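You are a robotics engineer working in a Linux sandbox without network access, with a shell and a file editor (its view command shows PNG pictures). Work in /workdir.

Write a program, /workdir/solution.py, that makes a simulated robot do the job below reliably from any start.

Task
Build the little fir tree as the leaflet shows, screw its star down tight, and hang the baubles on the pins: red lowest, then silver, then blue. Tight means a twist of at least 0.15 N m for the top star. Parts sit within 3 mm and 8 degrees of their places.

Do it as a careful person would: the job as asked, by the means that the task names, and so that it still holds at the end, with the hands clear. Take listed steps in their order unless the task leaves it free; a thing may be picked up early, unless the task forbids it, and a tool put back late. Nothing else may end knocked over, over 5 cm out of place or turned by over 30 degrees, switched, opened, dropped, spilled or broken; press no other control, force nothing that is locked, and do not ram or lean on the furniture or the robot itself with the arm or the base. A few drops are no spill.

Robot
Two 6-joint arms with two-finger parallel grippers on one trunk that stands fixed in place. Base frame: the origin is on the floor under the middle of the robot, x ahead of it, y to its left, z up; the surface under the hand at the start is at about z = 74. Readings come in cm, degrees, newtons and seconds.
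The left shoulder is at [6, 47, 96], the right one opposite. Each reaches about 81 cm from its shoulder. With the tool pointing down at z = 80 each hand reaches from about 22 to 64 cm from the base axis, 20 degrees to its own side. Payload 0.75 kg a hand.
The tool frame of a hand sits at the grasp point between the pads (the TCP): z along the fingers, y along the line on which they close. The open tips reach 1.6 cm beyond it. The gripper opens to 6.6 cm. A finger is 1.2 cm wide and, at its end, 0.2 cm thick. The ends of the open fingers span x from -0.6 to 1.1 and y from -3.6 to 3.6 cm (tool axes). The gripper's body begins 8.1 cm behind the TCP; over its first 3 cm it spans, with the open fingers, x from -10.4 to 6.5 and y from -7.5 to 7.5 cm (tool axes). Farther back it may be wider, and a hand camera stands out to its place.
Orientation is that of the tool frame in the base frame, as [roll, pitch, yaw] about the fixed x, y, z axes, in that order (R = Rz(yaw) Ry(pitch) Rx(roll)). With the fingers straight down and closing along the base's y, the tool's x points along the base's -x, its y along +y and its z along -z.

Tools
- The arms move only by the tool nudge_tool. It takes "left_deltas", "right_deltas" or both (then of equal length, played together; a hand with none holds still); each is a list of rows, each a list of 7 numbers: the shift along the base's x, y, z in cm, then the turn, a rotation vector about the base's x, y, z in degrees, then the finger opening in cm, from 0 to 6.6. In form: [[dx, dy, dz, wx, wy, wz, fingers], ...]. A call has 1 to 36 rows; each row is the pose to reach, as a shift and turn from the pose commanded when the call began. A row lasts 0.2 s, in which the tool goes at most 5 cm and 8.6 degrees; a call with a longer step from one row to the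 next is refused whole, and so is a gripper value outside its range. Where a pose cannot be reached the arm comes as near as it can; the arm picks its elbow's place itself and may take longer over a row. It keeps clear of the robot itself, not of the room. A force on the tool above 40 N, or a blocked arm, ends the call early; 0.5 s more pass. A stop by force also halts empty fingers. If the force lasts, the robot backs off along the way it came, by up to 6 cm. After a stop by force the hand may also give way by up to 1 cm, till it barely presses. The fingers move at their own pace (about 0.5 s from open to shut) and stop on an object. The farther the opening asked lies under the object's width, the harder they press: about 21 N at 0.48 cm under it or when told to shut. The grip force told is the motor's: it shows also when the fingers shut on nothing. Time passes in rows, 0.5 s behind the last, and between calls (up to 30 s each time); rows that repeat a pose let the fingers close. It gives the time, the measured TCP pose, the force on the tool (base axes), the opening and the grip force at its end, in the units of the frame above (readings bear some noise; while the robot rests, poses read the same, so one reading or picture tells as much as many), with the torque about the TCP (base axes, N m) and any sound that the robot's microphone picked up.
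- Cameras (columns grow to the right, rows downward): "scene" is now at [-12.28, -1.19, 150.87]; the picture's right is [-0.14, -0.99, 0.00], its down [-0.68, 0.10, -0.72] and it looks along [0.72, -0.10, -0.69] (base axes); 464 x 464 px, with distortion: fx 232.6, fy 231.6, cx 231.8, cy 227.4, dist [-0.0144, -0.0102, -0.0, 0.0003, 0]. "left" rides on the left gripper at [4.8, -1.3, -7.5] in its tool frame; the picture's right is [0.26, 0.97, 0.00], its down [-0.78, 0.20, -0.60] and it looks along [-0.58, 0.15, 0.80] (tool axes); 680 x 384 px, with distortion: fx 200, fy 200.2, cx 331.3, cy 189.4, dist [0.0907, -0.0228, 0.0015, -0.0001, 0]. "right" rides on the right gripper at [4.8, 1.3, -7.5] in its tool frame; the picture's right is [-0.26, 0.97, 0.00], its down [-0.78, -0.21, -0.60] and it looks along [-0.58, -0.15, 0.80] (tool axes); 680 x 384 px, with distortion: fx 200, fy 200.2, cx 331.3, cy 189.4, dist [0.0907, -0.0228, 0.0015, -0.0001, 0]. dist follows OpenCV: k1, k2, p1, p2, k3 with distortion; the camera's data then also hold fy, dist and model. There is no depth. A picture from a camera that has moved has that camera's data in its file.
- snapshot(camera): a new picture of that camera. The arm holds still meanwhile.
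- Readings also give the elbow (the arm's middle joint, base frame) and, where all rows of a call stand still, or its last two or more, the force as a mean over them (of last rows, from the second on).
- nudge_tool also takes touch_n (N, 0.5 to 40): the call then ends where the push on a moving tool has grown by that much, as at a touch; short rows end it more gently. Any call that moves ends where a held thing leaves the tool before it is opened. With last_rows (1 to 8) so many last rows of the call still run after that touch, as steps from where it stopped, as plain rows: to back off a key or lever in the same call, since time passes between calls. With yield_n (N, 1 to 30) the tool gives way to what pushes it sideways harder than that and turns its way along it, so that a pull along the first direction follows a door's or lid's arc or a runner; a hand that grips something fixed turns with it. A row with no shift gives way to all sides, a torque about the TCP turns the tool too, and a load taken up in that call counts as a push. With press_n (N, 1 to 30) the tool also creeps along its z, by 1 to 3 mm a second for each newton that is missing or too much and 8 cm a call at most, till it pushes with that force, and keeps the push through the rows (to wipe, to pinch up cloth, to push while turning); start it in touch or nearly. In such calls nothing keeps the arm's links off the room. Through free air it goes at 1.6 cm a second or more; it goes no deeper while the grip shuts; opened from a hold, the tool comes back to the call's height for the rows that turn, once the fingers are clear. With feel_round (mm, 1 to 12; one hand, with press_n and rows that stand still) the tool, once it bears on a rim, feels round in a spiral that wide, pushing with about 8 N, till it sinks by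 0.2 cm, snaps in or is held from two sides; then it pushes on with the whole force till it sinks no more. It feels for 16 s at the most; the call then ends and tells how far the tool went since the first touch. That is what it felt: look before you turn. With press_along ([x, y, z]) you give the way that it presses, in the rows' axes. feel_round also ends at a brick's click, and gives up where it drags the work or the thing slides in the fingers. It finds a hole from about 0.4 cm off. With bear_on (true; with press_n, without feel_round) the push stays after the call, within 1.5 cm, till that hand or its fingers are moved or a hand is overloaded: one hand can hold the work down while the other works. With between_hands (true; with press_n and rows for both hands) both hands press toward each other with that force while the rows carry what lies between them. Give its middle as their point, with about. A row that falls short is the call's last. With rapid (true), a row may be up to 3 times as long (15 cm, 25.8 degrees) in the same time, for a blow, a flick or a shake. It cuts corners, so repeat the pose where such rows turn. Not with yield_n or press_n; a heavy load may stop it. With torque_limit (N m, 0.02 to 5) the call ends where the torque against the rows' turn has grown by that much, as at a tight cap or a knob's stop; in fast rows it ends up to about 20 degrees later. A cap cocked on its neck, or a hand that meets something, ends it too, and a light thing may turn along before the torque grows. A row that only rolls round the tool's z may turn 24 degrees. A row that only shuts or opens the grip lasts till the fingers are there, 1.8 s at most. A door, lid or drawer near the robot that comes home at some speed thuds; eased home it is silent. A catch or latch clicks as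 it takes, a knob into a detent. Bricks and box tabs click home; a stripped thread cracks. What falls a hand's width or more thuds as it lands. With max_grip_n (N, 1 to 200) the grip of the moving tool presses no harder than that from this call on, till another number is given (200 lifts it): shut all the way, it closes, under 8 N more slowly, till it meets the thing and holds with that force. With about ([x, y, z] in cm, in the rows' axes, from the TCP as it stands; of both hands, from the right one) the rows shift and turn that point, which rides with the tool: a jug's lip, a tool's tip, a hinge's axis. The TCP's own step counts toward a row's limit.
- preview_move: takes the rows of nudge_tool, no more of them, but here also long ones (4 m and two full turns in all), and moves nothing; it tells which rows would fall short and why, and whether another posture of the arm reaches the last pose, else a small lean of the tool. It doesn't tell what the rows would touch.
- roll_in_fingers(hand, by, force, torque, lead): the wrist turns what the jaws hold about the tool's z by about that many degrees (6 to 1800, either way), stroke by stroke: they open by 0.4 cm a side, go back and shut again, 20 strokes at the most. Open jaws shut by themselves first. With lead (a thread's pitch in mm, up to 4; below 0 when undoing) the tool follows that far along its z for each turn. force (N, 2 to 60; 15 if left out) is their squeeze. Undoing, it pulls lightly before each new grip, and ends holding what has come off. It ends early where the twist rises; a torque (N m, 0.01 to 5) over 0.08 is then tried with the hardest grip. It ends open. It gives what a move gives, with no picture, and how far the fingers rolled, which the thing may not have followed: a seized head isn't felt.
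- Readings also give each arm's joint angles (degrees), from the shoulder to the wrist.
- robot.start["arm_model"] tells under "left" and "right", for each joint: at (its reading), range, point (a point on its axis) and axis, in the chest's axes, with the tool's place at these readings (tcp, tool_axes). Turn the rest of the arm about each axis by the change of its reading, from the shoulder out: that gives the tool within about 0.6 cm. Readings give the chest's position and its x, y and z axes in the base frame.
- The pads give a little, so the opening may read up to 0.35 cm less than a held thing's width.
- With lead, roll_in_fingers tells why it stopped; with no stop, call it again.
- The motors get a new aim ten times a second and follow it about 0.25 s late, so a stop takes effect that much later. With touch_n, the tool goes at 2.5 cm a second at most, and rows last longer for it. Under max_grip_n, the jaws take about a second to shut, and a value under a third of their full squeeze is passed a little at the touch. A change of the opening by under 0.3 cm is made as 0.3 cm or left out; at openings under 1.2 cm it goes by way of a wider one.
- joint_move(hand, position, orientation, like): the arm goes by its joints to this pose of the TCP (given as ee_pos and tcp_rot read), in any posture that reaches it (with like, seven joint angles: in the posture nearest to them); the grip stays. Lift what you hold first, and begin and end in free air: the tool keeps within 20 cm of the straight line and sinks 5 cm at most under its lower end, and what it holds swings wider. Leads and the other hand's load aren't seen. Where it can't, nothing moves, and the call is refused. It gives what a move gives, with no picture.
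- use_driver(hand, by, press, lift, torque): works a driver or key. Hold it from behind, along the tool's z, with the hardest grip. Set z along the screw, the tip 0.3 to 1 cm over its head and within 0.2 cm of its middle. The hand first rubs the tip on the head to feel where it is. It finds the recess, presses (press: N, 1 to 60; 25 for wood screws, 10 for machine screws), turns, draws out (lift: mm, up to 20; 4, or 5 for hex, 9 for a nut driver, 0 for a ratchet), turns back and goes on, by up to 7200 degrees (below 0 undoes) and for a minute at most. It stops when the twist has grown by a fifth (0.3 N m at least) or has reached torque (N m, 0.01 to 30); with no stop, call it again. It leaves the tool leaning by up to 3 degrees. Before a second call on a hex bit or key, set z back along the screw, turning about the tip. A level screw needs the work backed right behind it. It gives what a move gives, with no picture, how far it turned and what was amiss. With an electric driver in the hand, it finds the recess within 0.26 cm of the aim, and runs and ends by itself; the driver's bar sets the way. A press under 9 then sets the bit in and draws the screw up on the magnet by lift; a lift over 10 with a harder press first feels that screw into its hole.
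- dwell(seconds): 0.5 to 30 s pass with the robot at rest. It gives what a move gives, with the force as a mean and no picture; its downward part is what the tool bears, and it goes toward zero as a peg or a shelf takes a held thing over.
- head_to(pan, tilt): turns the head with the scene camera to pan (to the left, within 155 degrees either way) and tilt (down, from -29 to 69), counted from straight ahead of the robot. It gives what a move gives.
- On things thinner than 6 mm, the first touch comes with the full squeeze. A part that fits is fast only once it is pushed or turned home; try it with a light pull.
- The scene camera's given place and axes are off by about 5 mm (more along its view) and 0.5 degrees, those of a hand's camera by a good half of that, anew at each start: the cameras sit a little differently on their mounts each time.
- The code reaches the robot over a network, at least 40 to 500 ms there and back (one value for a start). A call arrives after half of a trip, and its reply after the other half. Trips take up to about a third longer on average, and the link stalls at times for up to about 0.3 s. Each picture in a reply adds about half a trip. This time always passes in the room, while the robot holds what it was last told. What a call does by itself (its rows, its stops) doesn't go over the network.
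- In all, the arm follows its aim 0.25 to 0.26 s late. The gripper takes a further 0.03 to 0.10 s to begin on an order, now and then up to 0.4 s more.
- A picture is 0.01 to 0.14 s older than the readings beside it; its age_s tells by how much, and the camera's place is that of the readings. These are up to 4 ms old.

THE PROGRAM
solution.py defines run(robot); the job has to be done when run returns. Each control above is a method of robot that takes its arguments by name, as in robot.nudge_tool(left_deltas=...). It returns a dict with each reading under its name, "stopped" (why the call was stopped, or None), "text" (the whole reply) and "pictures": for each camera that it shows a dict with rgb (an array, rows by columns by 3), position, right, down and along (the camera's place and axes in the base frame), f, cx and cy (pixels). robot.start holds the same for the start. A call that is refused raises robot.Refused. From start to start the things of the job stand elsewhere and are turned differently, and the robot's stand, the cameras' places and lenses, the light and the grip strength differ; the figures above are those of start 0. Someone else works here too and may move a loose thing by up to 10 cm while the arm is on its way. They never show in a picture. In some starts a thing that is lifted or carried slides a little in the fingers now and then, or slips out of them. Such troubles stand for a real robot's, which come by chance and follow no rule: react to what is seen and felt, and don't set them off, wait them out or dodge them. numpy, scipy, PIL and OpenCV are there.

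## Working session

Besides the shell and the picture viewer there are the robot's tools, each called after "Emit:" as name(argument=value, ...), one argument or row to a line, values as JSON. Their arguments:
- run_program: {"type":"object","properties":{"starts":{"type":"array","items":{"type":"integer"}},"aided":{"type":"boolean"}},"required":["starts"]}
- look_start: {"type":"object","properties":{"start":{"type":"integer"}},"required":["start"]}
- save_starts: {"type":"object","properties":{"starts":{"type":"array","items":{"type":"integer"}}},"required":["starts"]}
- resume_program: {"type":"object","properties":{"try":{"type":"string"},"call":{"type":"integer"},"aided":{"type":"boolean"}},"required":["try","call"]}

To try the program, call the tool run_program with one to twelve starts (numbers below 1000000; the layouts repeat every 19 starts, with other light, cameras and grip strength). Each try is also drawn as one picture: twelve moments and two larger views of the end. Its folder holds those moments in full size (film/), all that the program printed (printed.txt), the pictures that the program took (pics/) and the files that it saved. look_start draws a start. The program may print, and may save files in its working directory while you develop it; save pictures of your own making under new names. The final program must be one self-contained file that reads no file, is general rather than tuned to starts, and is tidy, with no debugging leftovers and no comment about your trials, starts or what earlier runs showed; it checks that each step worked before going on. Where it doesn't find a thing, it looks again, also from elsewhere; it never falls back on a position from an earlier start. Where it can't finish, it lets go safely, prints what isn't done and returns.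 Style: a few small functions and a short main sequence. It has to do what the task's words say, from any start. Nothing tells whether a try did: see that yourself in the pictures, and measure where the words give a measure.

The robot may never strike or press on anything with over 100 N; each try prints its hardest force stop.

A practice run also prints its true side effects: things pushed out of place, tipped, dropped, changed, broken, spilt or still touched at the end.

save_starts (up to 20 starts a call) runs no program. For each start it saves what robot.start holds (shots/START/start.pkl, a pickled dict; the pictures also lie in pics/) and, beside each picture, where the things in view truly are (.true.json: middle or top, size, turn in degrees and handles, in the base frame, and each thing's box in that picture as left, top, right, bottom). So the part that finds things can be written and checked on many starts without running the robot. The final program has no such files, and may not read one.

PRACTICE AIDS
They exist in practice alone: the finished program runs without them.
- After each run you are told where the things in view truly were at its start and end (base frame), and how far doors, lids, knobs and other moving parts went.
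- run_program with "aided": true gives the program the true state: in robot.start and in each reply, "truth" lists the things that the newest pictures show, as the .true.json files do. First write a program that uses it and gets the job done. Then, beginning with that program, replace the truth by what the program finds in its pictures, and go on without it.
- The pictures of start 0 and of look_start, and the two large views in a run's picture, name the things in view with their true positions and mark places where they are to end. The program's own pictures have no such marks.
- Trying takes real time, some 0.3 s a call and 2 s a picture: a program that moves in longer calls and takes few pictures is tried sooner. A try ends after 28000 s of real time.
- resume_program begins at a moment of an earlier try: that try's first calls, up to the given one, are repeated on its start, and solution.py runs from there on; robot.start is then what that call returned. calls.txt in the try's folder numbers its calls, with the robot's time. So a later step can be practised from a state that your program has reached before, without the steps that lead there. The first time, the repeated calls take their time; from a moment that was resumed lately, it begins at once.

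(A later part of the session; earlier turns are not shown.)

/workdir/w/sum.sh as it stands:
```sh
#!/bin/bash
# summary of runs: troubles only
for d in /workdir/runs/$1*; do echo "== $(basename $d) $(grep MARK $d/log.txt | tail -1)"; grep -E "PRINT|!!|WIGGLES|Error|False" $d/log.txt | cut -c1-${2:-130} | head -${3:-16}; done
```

Emit:
run_program(
  starts=[38,44,48,40,43,45,46,47],
)

```text
start 38: the program ran to its end; ended at 1095 s after 555 calls; force stops 0; side effects: none; picture: runs/025_start38/film.png
truly, at the start (base frame, cm): tree stand middle [47.2, -7.4, 83.9], turned 31.0 degrees; trunk sleeve middle [62.6, -40.8, 75.5], turned 83.0 degrees; longest bough middle [44.3, 21.5, 76.2], turned -83.0 degrees; spacer bead middle [49.8, -23.8, 75.7], turned 79.0 degrees; long bough middle [57.0, 25.7, 76.0], turned 99.0 degrees; spacer bead middle [58.4, -28.5, 75.7], turned 58.0 degrees; medium bough middle [38.8, 20.9, 76.2], turned -83.0 degrees; spacer bead middle [47.6, -34.5, 75.7], turned -121.0 degrees; short bough middle [49.7, 22.2, 76.1], turned -83.0 degrees; spacer bead middle [53.0, -30.8, 75.7], turned -49.0 degrees; shortest bough middle [33.3, 20.3, 76.1], turned -83.0 degrees; red ring bauble middle [58.2, -48.4, 77.1], turned 153.0 degrees; red ring bauble middle [47.5, -29.3, 75.7], turned -11.0 degrees; silver ring bauble middle [29.8, -40.2, 77.1], turned -146.0 degrees; silver ring bauble middle [38.2, -23.4, 77.1], turned 7.0 degrees; blue ring bauble middle [36.4, -38.3, 76.3], turned 104.0 degrees
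truly, at the end (base frame, cm): tree stand middle [30.8, 1.1, 83.9], turned 60.0 degrees; trunk sleeve middle [30.8, 1.1, 79.3], turned 10.0 degrees; longest bough middle [30.8, 1.1, 81.2], turned -31.0 degrees; spacer bead middle [30.8, 1.0, 82.5], turned 101.0 degrees; long bough middle [57.0, 25.9, 76.3], turned 97.0 degrees; spacer bead middle [58.4, -28.5, 75.7], turned 58.0 degrees; medium bough middle [38.7, 20.9, 76.2], turned -83.0 degrees; spacer bead middle [47.6, -34.5, 75.7], turned -121.0 degrees; short bough middle [49.6, 22.2, 76.1], turned -83.0 degrees; spacer bead middle [53.0, -30.8, 75.7], turned -49.0 degrees; shortest bough middle [33.2, 20.3, 76.1], turned -83.0 degrees; red ring bauble middle [58.2, -48.4, 77.1], turned 153.0 degrees; red ring bauble middle [47.5, -29.3, 75.7], turned -11.0 degrees; silver ring bauble middle [29.8, -40.2, 77.1], turned -146.0 degrees; silver ring bauble middle [38.2, -23.4, 77.1], turned 7.0 degrees; blue ring bauble middle [36.4, -38.3, 76.3], turned 104.0 degrees

start 44: the program ran to its end; ended at 2234 s after 922 calls; force stops 0; side effects: none; picture: runs/025_start44/film.png
truly, at the start (base frame, cm): tree stand middle [49.3, 3.6, 83.9], turned 36.0 degrees; trunk sleeve middle [48.5, -42.4, 76.1], turned -132.0 degrees; longest bough middle [44.0, 34.3, 76.2], turned -89.0 degrees; spacer bead middle [39.6, -48.2, 74.9], turned 121.0 degrees; long bough middle [59.8, 39.7, 75.1], turned -88.0 degrees; spacer bead middle [37.1, -19.1, 75.7], turned -26.0 degrees; medium bough middle [38.5, 34.2, 76.2], turned -89.0 degrees; spacer bead middle [27.5, -15.3, 74.9], turned -130.0 degrees; short bough middle [49.5, 34.3, 76.1], turned -89.0 degrees; spacer bead middle [58.7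, -24.9, 75.7], turned 162.0 degrees; shortest bough middle [33.0, 34.1, 76.1], turned -89.0 degrees; red ring bauble middle [36.2, -30.2, 76.1], turned -95.0 degrees; red ring bauble middle [44.2, -29.5, 77.1], turned -90.0 degrees; silver ring bauble middle [26.3, -23.6, 74.9], turned 6.0 degrees; silver ring bauble middle [48.9, -35.6, 77.1], turned -47.0 degrees; blue ring bauble middle [30.4, -30.6, 77.1], turned -135.0 degrees
truly, at the end (base frame, cm): tree stand middle [35.6, 5.0, 83.9], turned 30.0 degrees; trunk sleeve middle [35.7, 5.0, 79.3], turned 115.0 degrees; longest bough middle [35.6, 5.0, 81.2], turned 120.0 degrees; long bough middle [35.6, 5.0, 84.0], turned -150.0 degrees; spacer bead middle [35.6, 5.0, 85.3], turned 63.0 degrees; medium bough middle [35.6, 4.9, 86.8], turned -61.0 degrees; spacer bead middle [35.6, 4.9, 82.5], turned -4.0 degrees; short bough middle [35.6, 4.9, 89.5], turned 28.0 degrees; spacer bead middle [35.6, 4.9, 88.1], turned 44.0 degrees; shortest bough middle [35.6, 4.9, 92.3], turned -64.0 degrees; red ring bauble middle [41.0, -4.2, 79.2], turned 120.0 degrees; red ring bauble middle [30.3, 14.1, 79.2], turned 120.0 degrees; silver ring bauble middle [27.9, 0.4, 82.0], turned 30.0 degrees; blue ring bauble middle [32.0, 11.4, 84.8], turned -61.0 degrees; blue ring bauble middle [39.2, -1.5, 84.8], turned 119.0 degrees; top star middle [35.6, 5.0, 95.3], turned 18.0 degrees

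start 48: the program ran to its end; ended at 1902 s after 865 calls; force stops 0; side effects: none; picture: runs/025_start48/film.png
truly, at the start (base frame, cm): tree stand middle [43.8, 7.6, 83.9], turned 175.0 degrees; trunk sleeve middle [56.9, -39.9, 75.8], turned -158.0 degrees; longest bough middle [44.5, 39.5, 76.2], turned -89.0 degrees; spacer bead middle [25.1, -14.9, 74.9], turned 94.0 degrees; long bough middle [60.4, 42.6, 75.2], turned 105.0 degrees; spacer bead middle [40.4, -37.9, 75.7], turned 64.0 degrees; medium bough middle [39.0, 39.4, 76.2], turned -89.0 degrees; spacer bead middle [50.3, -27.4, 75.7], turned -73.0 degrees; short bough middle [50.0, 39.7, 76.1], turned -89.0 degrees; spacer bead middle [44.4, -11.8, 75.2], turned 150.0 degrees; shortest bough middle [33.5, 39.3, 76.1], turned -89.0 degrees; red ring bauble middle [54.3, -22.3, 77.1], turned 172.0 degrees; red ring bauble middle [45.3, -26.8, 77.1], turned -10.0 degrees; silver ring bauble middle [30.6, -25.1, 77.1], turned 140.0 degrees; silver ring bauble middle [58.8, -28.0, 77.1], turned -44.0 degrees; blue ring bauble middle [49.9, -36.0, 77.1], turned 127.0 degrees
truly, at the end (base frame, cm): tree stand middle [40.8, 6.3, 83.9], turned 116.0 degrees; trunk sleeve middle [40.7, 6.2, 79.3], turned -5.0 degrees; longest bough middle [40.7, 6.3, 81.2], turned 115.0 degrees; spacer bead middle [40.8, 6.3, 85.3], turned 15.0 degrees; long bough middle [40.8, 6.3, 84.0], turned -156.0 degrees; medium bough middle [40.8, 6.3, 86.8], turned -65.0 degrees; short bough middle [40.8, 6.3, 89.5], turned -156.0 degrees; spacer bead middle [40.7, 6.3, 82.5], turned 125.0 degrees; shortest bough middle [40.8, 6.3, 92.3], turned 113.0 degrees; red ring bauble middle [45.3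, -3.3, 79.2], turned -65.0 degrees; red ring bauble middle [36.2, 15.8, 79.2], turned -65.0 degrees; silver ring bauble middle [49.0, 10.0, 82.0], turned -156.0 degrees; silver ring bauble middle [32.6, 2.6, 82.0], turned -156.0 degrees; blue ring bauble middle [43.9, -0.5, 84.9], turned -65.0 degrees; blue ring bauble middle [37.7, 13.0, 84.8], turned 115.0 degrees; top star middle [40.8, 6.3, 95.3], turned -153.0 degrees

start 40: the program ran to its end; ended at 1982 s after 856 calls; force stops 0; side effects: none; picture: runs/025_start40/film.png
truly, at the start (base frame, cm): tree stand middle [36.2, 5.9, 83.9], turned 58.0 degrees; trunk sleeve middle [57.8, -18.1, 75.8], turned 85.0 degrees; longest bough middle [43.5, 30.8, 76.2], turned -84.0 degrees; spacer bead middle [45.3, -26.8, 75.7], turned -159.0 degrees; long bough middle [54.4, 32.0, 76.2], turned -84.0 degrees; spacer bead middle [44.8, -43.0, 75.7], turned 101.0 degrees; medium bough middle [38.0, 30.2, 76.2], turned -84.0 degrees; spacer bead middle [38.4, -25.4, 75.7], turned 132.0 degrees; short bough middle [48.9, 31.4, 76.1], turned -84.0 degrees; spacer bead middle [60.5, -44.4, 75.3], turned -90.0 degrees; shortest bough middle [32.5, 29.6, 76.1], turned -84.0 degrees; red ring bauble middle [31.8, -26.7, 77.1], turned 38.0 degrees; red ring bauble middle [49.2, -13.9, 75.0], turned -133.0 degrees; silver ring bauble middle [64.1, -37.6, 74.9], turned -177.0 degrees; silver ring bauble middle [41.9, -18.8, 77.1], turned 23.0 degrees; blue ring bauble middle [30.1, -31.6, 77.1], turned -150.0 degrees
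truly, at the end (base frame, cm): tree stand middle [36.2, 4.9, 83.9], turned 30.0 degrees; trunk sleeve middle [36.1, 4.9, 79.3], turned 69.0 degrees; longest bough middle [36.1, 4.9, 81.2], turned -60.0 degrees; spacer bead middle [36.1, 4.9, 85.3], turned -160.0 degrees; long bough middle [36.2, 4.9, 84.0], turned -151.0 degrees; medium bough middle [36.2, 4.9, 86.8], turned -60.0 degrees; spacer bead middle [36.1, 5.0, 82.5], turned 158.0 degrees; short bough middle [36.2, 4.9, 89.5], turned -151.0 degrees; shortest bough middle [36.2, 4.9, 92.3], turned -63.0 degrees; red ring bauble middle [30.9, 14.1, 79.2], turned -60.0 degrees; red ring bauble middle [41.4, -4.3, 79.2], turned 120.0 degrees; silver ring bauble middle [28.3, 0.5, 82.0], turned 30.0 degrees; silver ring bauble middle [44.0, 9.3, 82.0], turned -151.0 degrees; blue ring bauble middle [32.4, 11.4, 84.9], turned -70.0 degrees; blue ring bauble middle [39.8, -1.5, 84.9], turned -60.0 degrees; top star middle [36.2, 4.9, 95.3], turned -158.0 degrees

start 43: the program ran to its end; ended at 2224 s after 1025 calls; force stops 0; side effects: none; picture: runs/025_start43/film.png
truly, at the start (base frame, cm): tree stand middle [44.6, 3.1, 83.9], turned 85.0 degrees; trunk sleeve middle [31.3, -33.3, 76.1], turned -1.0 degrees; longest bough middle [43.2, 33.0, 76.2], turned -90.0 degrees; spacer bead middle [53.2, -31.0, 75.7], turned -14.0 degrees; long bough middle [58.8, 36.9, 75.3], turned 69.0 degrees; spacer bead middle [57.9, -44.7, 75.7], turned -53.0 degrees; medium bough middle [37.7, 33.0, 76.2], turned -90.0 degrees; spacer bead middle [45.7, -44.7, 75.7], turned -60.0 degrees; short bough middle [48.7, 33.0, 76.1], turned -90.0 degrees; spacer bead middle [51.9, -37.5, 75.7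], turned -98.0 degrees; shortest bough middle [32.2, 33.0, 76.1], turned -90.0 degrees; red ring bauble middle [65.0, -34.3, 74.9], turned -8.0 degrees; red ring bauble middle [45.6, -37.3, 77.1], turned 31.0 degrees; silver ring bauble middle [54.2, -24.7, 77.1], turned 13.0 degrees; silver ring bauble middle [64.7, -26.4, 75.1], turned 93.0 degrees; blue ring bauble middle [39.5, -25.8, 76.1], turned 88.0 degrees
truly, at the end (base frame, cm): tree stand middle [36.0, 5.0, 83.9], turned -150.0 degrees; trunk sleeve middle [36.0, 5.1, 79.3], turned 88.0 degrees; longest bough middle [36.0, 5.1, 81.2], turned -60.0 degrees; long bough middle [36.0, 5.1, 84.0], turned 29.0 degrees; medium bough middle [36.0, 5.1, 86.8], turned 119.0 degrees; short bough middle [36.0, 5.1, 89.5], turned 27.0 degrees; shortest bough middle [36.0, 5.0, 92.3], turned -64.0 degrees; red ring bauble middle [41.4, -4.1, 79.2], turned -60.0 degrees; red ring bauble middle [30.7, 14.2, 79.2], turned 120.0 degrees; silver ring bauble middle [54.2, -24.7, 77.1], turned 13.0 degrees; silver ring bauble middle [64.7, -26.4, 75.1], turned 93.0 degrees; blue ring bauble middle [39.5, -25.8, 76.1], turned 88.0 degrees; blue ring bauble middle [51.4, -43.5, 77.1], turned -1.0 degrees; top star middle [36.0, 5.0, 95.3], turned 16.0 degrees; parts board middle [43.2, 33.0, 74.8], turned -90.0 degrees; parts board middle [44.9, -33.8, 74.8], turned -88.0 degrees

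start 45: the program ran to its end; ended at 2158 s after 973 calls; force stops 0; side effects: none; picture: runs/025_start45/film.png
truly, at the start (base frame, cm): tree stand middle [50.0, -1.7, 83.9], turned -129.0 degrees; trunk sleeve middle [47.0, -18.0, 75.7], turned -107.0 degrees; longest bough middle [43.4, 33.9, 76.2], turned -92.0 degrees; spacer bead middle [28.5, -21.8, 75.7], turned 136.0 degrees; long bough middle [58.1, 41.6, 75.4], turned 91.0 degrees; spacer bead middle [53.2, -17.0, 75.3], turned -2.0 degrees; medium bough middle [37.9, 34.1, 76.2], turned -92.0 degrees; spacer bead middle [40.4, -21.1, 75.7], turned -56.0 degrees; short bough middle [48.9, 33.8, 76.1], turned -92.0 degrees; spacer bead middle [61.7, -28.4, 74.9], turned -145.0 degrees; shortest bough middle [32.4, 34.3, 76.1], turned -92.0 degrees; red ring bauble middle [37.1, -23.0, 76.2], turned -87.0 degrees; red ring bauble middle [48.4, -43.5, 77.1], turned -47.0 degrees; silver ring bauble middle [31.3, -41.9, 77.1], turned -11.0 degrees; silver ring bauble middle [62.8, -34.4, 74.9], turned -12.0 degrees; blue ring bauble middle [37.2, -27.9, 76.4], turned -91.0 degrees
truly, at the end (base frame, cm): tree stand middle [33.9, 4.8, 83.9], turned 29.0 degrees; trunk sleeve middle [33.9, 4.8, 79.3], turned 59.0 degrees; longest bough middle [33.9, 4.8, 81.2], turned 119.0 degrees; long bough middle [33.9, 4.7, 84.0], turned -151.0 degrees; spacer bead middle [33.9, 4.7, 88.1], turned -39.0 degrees; medium bough middle [33.9, 4.8, 86.8], turned 119.0 degrees; short bough middle [33.9, 4.8, 89.5], turned 27.0 degrees; spacer bead middle [33.9, 4.8, 90.9], turned -3.0 degrees; shortest bough middle [33.9, 4.7, 92.3], turned 116.0 degrees; red ring bauble middle [28.8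, 14.1, 79.2], turned -61.0 degrees; red ring bauble middle [39.0, -4.5, 79.2], turned 119.0 degrees; silver ring bauble middle [41.8, 9.1, 82.0], turned -151.0 degrees; silver ring bauble middle [26.0, 0.4, 82.0], turned -151.0 degrees; blue ring bauble middle [30.4, 11.2, 84.9], turned -61.0 degrees; blue ring bauble middle [37.5, -1.8, 84.9], turned -62.0 degrees; top star middle [33.9, 4.8, 95.3], turned -168.0 degrees

start 46: the program ran to its end; ended at 2244 s after 961 calls; force stops 0; side effects: none; picture: runs/025_start46/film.png
truly, at the start (base frame, cm): tree stand middle [46.7, -3.4, 83.9], turned -160.0 degrees; trunk sleeve middle [40.5, -43.4, 76.1], turned 99.0 degrees; longest bough middle [44.4, 31.9, 76.2], turned -84.0 degrees; spacer bead middle [52.9, -30.2, 75.7], turned 35.0 degrees; long bough middle [58.4, 38.5, 75.4], turned 113.0 degrees; spacer bead middle [57.3, -30.8, 75.7], turned -2.0 degrees; medium bough middle [38.9, 31.3, 76.2], turned -84.0 degrees; spacer bead middle [59.2, -21.4, 75.7], turned 77.0 degrees; short bough middle [49.9, 32.4, 76.1], turned -84.0 degrees; spacer bead middle [54.7, -15.4, 74.9], turned -79.0 degrees; shortest bough middle [33.5, 30.7, 76.1], turned -84.0 degrees; red ring bauble middle [47.8, -28.0, 75.7], turned -153.0 degrees; red ring bauble middle [35.0, -13.7, 75.1], turned 0.0 degrees; silver ring bauble middle [55.4, -40.5, 77.1], turned 147.0 degrees; silver ring bauble middle [44.3, -14.8, 75.0], turned -125.0 degrees; blue ring bauble middle [32.5, -44.2, 77.1], turned -15.0 degrees
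truly, at the end (base frame, cm): tree stand middle [36.4, 6.5, 83.9], turned -153.0 degrees; trunk sleeve middle [36.5, 6.5, 79.3], turned 52.0 degrees; longest bough middle [36.4, 6.5, 81.2], turned 120.0 degrees; spacer bead middle [36.4, 6.4, 88.1], turned 143.0 degrees; long bough middle [36.4, 6.5, 84.0], turned 27.0 degrees; medium bough middle [36.4, 6.5, 86.8], turned -62.0 degrees; spacer bead middle [36.4, 6.4, 85.3], turned -2.0 degrees; short bough middle [36.4, 6.5, 89.5], turned -155.0 degrees; spacer bead middle [36.4, 6.5, 82.5], turned -111.0 degrees; shortest bough middle [36.4, 6.5, 92.3], turned -67.0 degrees; red ring bauble middle [31.0, 15.6, 79.2], turned -60.0 degrees; red ring bauble middle [41.8, -2.7, 79.2], turned -60.0 degrees; silver ring bauble middle [44.4, 10.6, 82.0], turned 27.0 degrees; silver ring bauble middle [28.4, 2.3, 82.0], turned 27.0 degrees; blue ring bauble middle [33.0, 13.0, 84.8], turned 118.0 degrees; blue ring bauble middle [39.8, -0.2, 84.9], turned -62.0 degrees

start 47: the program ran to its end; ended at 1935 s after 878 calls; force stops 0; side effects: none; picture: runs/025_start47/film.png
truly, at the start (base frame, cm): tree stand middle [46.5, 0.8, 83.9], turned -23.0 degrees; trunk sleeve middle [44.0, -12.1, 76.1], turned 84.0 degrees; longest bough middle [47.2, 33.9, 76.2], turned -94.0 degrees; spacer bead middle [45.2, -32.6, 75.7], turned -1.0 degrees; long bough middle [59.4, 30.3, 76.2], turned -99.0 degrees; spacer bead middle [49.9, -30.0, 75.7], turned 113.0 degrees; medium bough middle [41.7, 34.3, 76.2], turned -94.0 degrees; spacer bead middle [61.0, -35.6, 75.7], turned -120.0 degrees; short bough middle [52.7, 33.5, 76.1], turned -94.0 degrees; spacer bead middle [53.1, -12.7,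 75.7], turned -80.0 degrees; shortest bough middle [36.3, 34.7, 76.1], turned -94.0 degrees; red ring bauble middle [56.4, -24.3, 77.1], turned -107.0 degrees; red ring bauble middle [35.0, -21.9, 77.1], turned 41.0 degrees; silver ring bauble middle [61.6, -19.5, 77.1], turned 16.0 degrees; silver ring bauble middle [29.5, -35.4, 74.7], turned -25.0 degrees; blue ring bauble middle [70.6, -35.7, 74.9], turned 16.0 degrees
truly, at the end (base frame, cm): tree stand middle [34.3, 6.2, 83.9], turned -106.0 degrees; trunk sleeve middle [34.3, 6.1, 79.3], turned 64.0 degrees; longest bough middle [34.3, 6.2, 81.2], turned 74.0 degrees; spacer bead middle [34.3, 6.2, 88.1], turned 44.0 degrees; long bough middle [34.3, 6.2, 84.0], turned 165.0 degrees; spacer bead middle [34.2, 6.2, 85.3], turned 104.0 degrees; medium bough middle [34.3, 6.2, 86.8], turned -107.0 degrees; short bough middle [34.3, 6.2, 89.5], turned -18.0 degrees; spacer bead middle [34.3, 6.2, 82.5], turned -87.0 degrees; shortest bough middle [34.3, 6.2, 92.3], turned -110.0 degrees; red ring bauble middle [37.3, 16.3, 79.2], turned 74.0 degrees; red ring bauble middle [31.3, -4.0, 79.3], turned -106.0 degrees; silver ring bauble middle [43.0, 3.8, 82.0], turned 165.0 degrees; silver ring bauble middle [25.6, 8.5, 82.0], turned -15.0 degrees; blue ring bauble middle [32.1, -0.9, 84.9], turned -107.0 degrees; blue ring bauble middle [36.4, 13.3, 84.8], turned 73.0 degrees
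```

```bash
cd /workdir; w/sum.sh 025 120 14
```

```text
== 025_start38 554 1070s MARK 6 FAILED stack long bough cpu 232
217 465s PRINT the left hand missed the long bough
221 470s refit long bough False 0.18 [56.98 25.4  75.9 ] [0. 0. 0. 0. 0. 0.]
231 495s PRINT the long bough is not where it was
284 580s PRINT no long bough was in sight
338 679s PRINT no long bough was in sight
392 778s PRINT no long bough was in sight
446 876s PRINT no long bough was in sight
500 974s PRINT no long bough was in sight
554 1070s PRINT no long bough was in sight
555 1095s PRINT Not done: put the long bough on the post, put the bead on the post, put the medium bough on the post, pu
== 025_start40 855 1978s MARK 25 decorate blue bauble cpu 209
107 245s refit sleeve False 0.13 [ 57.9  -18.04  75.65] [0. 0. 0. 0. 0. 0.]
117 264s PRINT the sleeve is not where it was
856 1982s PRINT The tree is built and decorated.
== 025_start43 1024 2217s MARK 15 FAILED decorate red bauble cpu 185
252 616s   WIGGLES 1 True 16.99284885686958 [ 0.08 -0.08  0.13]
297 723s refit blue bauble False 0.43 [ 51.97 -43.28  76.04] [0. 0. 0. 0. 0. 0.]
370 884s   WIGGLES 1 True 17.00891151142286 [ 0.08 -0.07  0.19]
635 1524s hangs False 0.25 [-0.11 -0.05 -0.59]
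646 1553s PRINT the red bauble does not hang on its pin
700 1648s PRINT no red bauble was in sight
754 1743s PRINT no red bauble was in sight
808 1838s PRINT no red bauble was in sight
862 1932s PRINT no red bauble was in sight
916 2027s PRINT no red bauble was in sight
970 2122s PRINT no red bauble was in sight
1024 2217s PRINT no red bauble was in sight
1025 2224s PRINT Not done: hang a red bauble, hang a silver bauble, hang a silver bauble, hang a blue bauble, hang a blu
== 025_start44 921 2229s MARK 25 decorate blue bauble cpu 223
191 454s   WIGGLES 1 True 16.994828785356894 [-0.03  0.04  0.57]
223 523s PRINT there was no room to pick the long bough up
227 531s refit long bough False 0.04 [58.57  9.27 75.53] [0. 0. 0. 0. 0. 0.]
237 559s PRINT the long bough is not where it was
922 2234s PRINT The tree is built and decorated.
== 025_start45 972 2154s MARK 25 decorate blue bauble cpu 244
265 568s   WIGGLES 2 True 14.616797127320742 [-0.12 -0.04 -0.17]
356 754s   WIGGLES 2 True 16.67893031373599 [-0.03 -0.07 -0.01]
387 816s   WIGGLES 2 True 15.702358358558405 [-0.01  0.07 -0.12]
672 1461s refit silver bauble False 0.03 [59.35 33.81 75.62] [0. 0. 0. 0. 0. 0.]
683 1486s PRINT the silver bauble is not where it was
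774 1643s PRINT no silver bauble was in sight
973 2158s PRINT The tree is built and decorated.
== 025_start46 959 2234s MARK 25 decorate blue bauble cpu 219
141 315s refit short bough False 0.00 [50.83 31.54 75.91] [0. 0. 0. 0. 0. 0.]
189 434s   WIGGLES 1 True 17.17846259333276 [-0.07  0.06  0.48]
212 483s   !! nudge_tool stopped in row 20 (left hand): the held thing left the tool; the commanded pose is now the meas
212 483s PRINT the left arm stopped in row 20 (left hand): the held thing left the tool; the commanded pose is now the m
277 629s   WIGGLES 1 True 17.01923748009613 [-0.02  0.02  0.55]
399 908s   WIGGLES 1 True 17.025475888903962 [-0.09 -0.04 -0.02]
628 1443s tree False [0.27 0.24 0.34] [36.87  5.18 73.9 ] 77.0 [0. 0. 0. 0.]
697 1616s refit silver bauble False 0.02 [62.19 30.57 75.58] [0. 0. 0. 0. 0. 0.]
708 1644s PRINT the silver bauble is not where it was
803 1833s PRINT no silver bauble was in sight
961 2244s PRINT The tree is built and decorated.
== 025_start47 877 1931s MARK 25 decorate blue bauble cpu 197
124 278s   WIGGLES 1 True 17.013146689543728 [-0.1  -0.03 -0.15]
161 360s   WIGGLES 3 True 17.00895219752509 [-0.1   0.24  0.12]
376 817s   WIGGLES 2 True 16.000161072705318 [-0.09  0.07 -0.02]
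878 1935s PRINT The tree is built and decorated.
== 025_start48 864 1898s MARK 25 decorate blue bauble cpu 207
188 408s   WIGGLES 3 True 17.020568247950273 [-0.14 -0.06  0.52]
253 550s   WIGGLES 4 True 16.931279506279758 [-0.01 -0.12  0.15]
313 678s PRINT the bead is not where it was
327 712s   WIGGLES 2 True 15.09973779317412 [-0.07  0.15  0.52]
865 1902s PRINT The tree is built and decorated.
```

```bash
cd /workdir; ls w w/src runs | head -150; wc -l w/src/*
```

```text
runs:
002_start1
003_start4
004_start4
005_start4
006_start4
007_start4
008_start4
009_start4
010_start1
010_start3
010_start8
011_start1
011_start8
012_start18
013_start0
013_start1
013_start2
013_start3
013_start4
013_start5
013_start6
013_start7
013_start8
013_start9
014_start0
014_start10
014_start11
014_start12
014_start13
014_start14
014_start15
014_start16
014_start17
014_start18
014_start5
014_start9
015_start15
016_start0
016_start1
016_start12
016_start6
017_start0
017_start1
017_start12
017_start3
017_start6
017_start7
018_start19
018_start20
018_start22
018_start25
018_start26
018_start29
018_start31
018_start37
019_start19
019_start20
019_start22
019_start25
019_start26
019_start29
019_start31
019_start37
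020_start0
021_start22
022_start22
023_start22
024_start38
024_start39
024_start41
024_start42
024_start44
024_start48
025_start38
025_start40
025_start43
025_start44
025_start45
025_start46
025_start47
025_start48

w:
a.png
ba.py
ba_010_start1.pkl
ba_010_start3.pkl
ba_010_start8.pkl
boards.pkl
body.pkl
build.sh
c1.py
c2.py
c3.py
c4.py
cal.py
db.py
design.py
dev.py
e1.py
e2.py
e3.py
e4.py
ed.py
fitm.py
fitm2.py
fitpar.py
found0.pkl
found1.pkl
found10.pkl
found11.pkl
found12.pkl
found13.pkl
found14.pkl
found15.pkl
found16.pkl
found17.pkl
found18.pkl
found2.pkl
found3.pkl
found4.pkl
found5.pkl
found6.pkl
found7.pkl
found8.pkl
found9.pkl
k1.py
k10.py
k2.py
k3.py
k4.py
k5.py
k6.py
k7.py
k8.py
k9.py
lib0.py
log.py
mask.png
mkcal.py
mkdev.py
models0.py
o1.txt
o2.txt
rigid.pkl
sheet.py
sim.py
simall.sh
src
  298 w/src/10_core.py
   67 w/src/15_room.py
  182 w/src/20_view.py
  148 w/src/30_shapes.py
  134 w/src/40_kinds.py
  124 w/src/45_find.py
  125 w/src/50_world.py
  286 w/src/60_plans.py
  366 w/src/70_moves.py
  359 w/src/80_job.py
 2089 total
```

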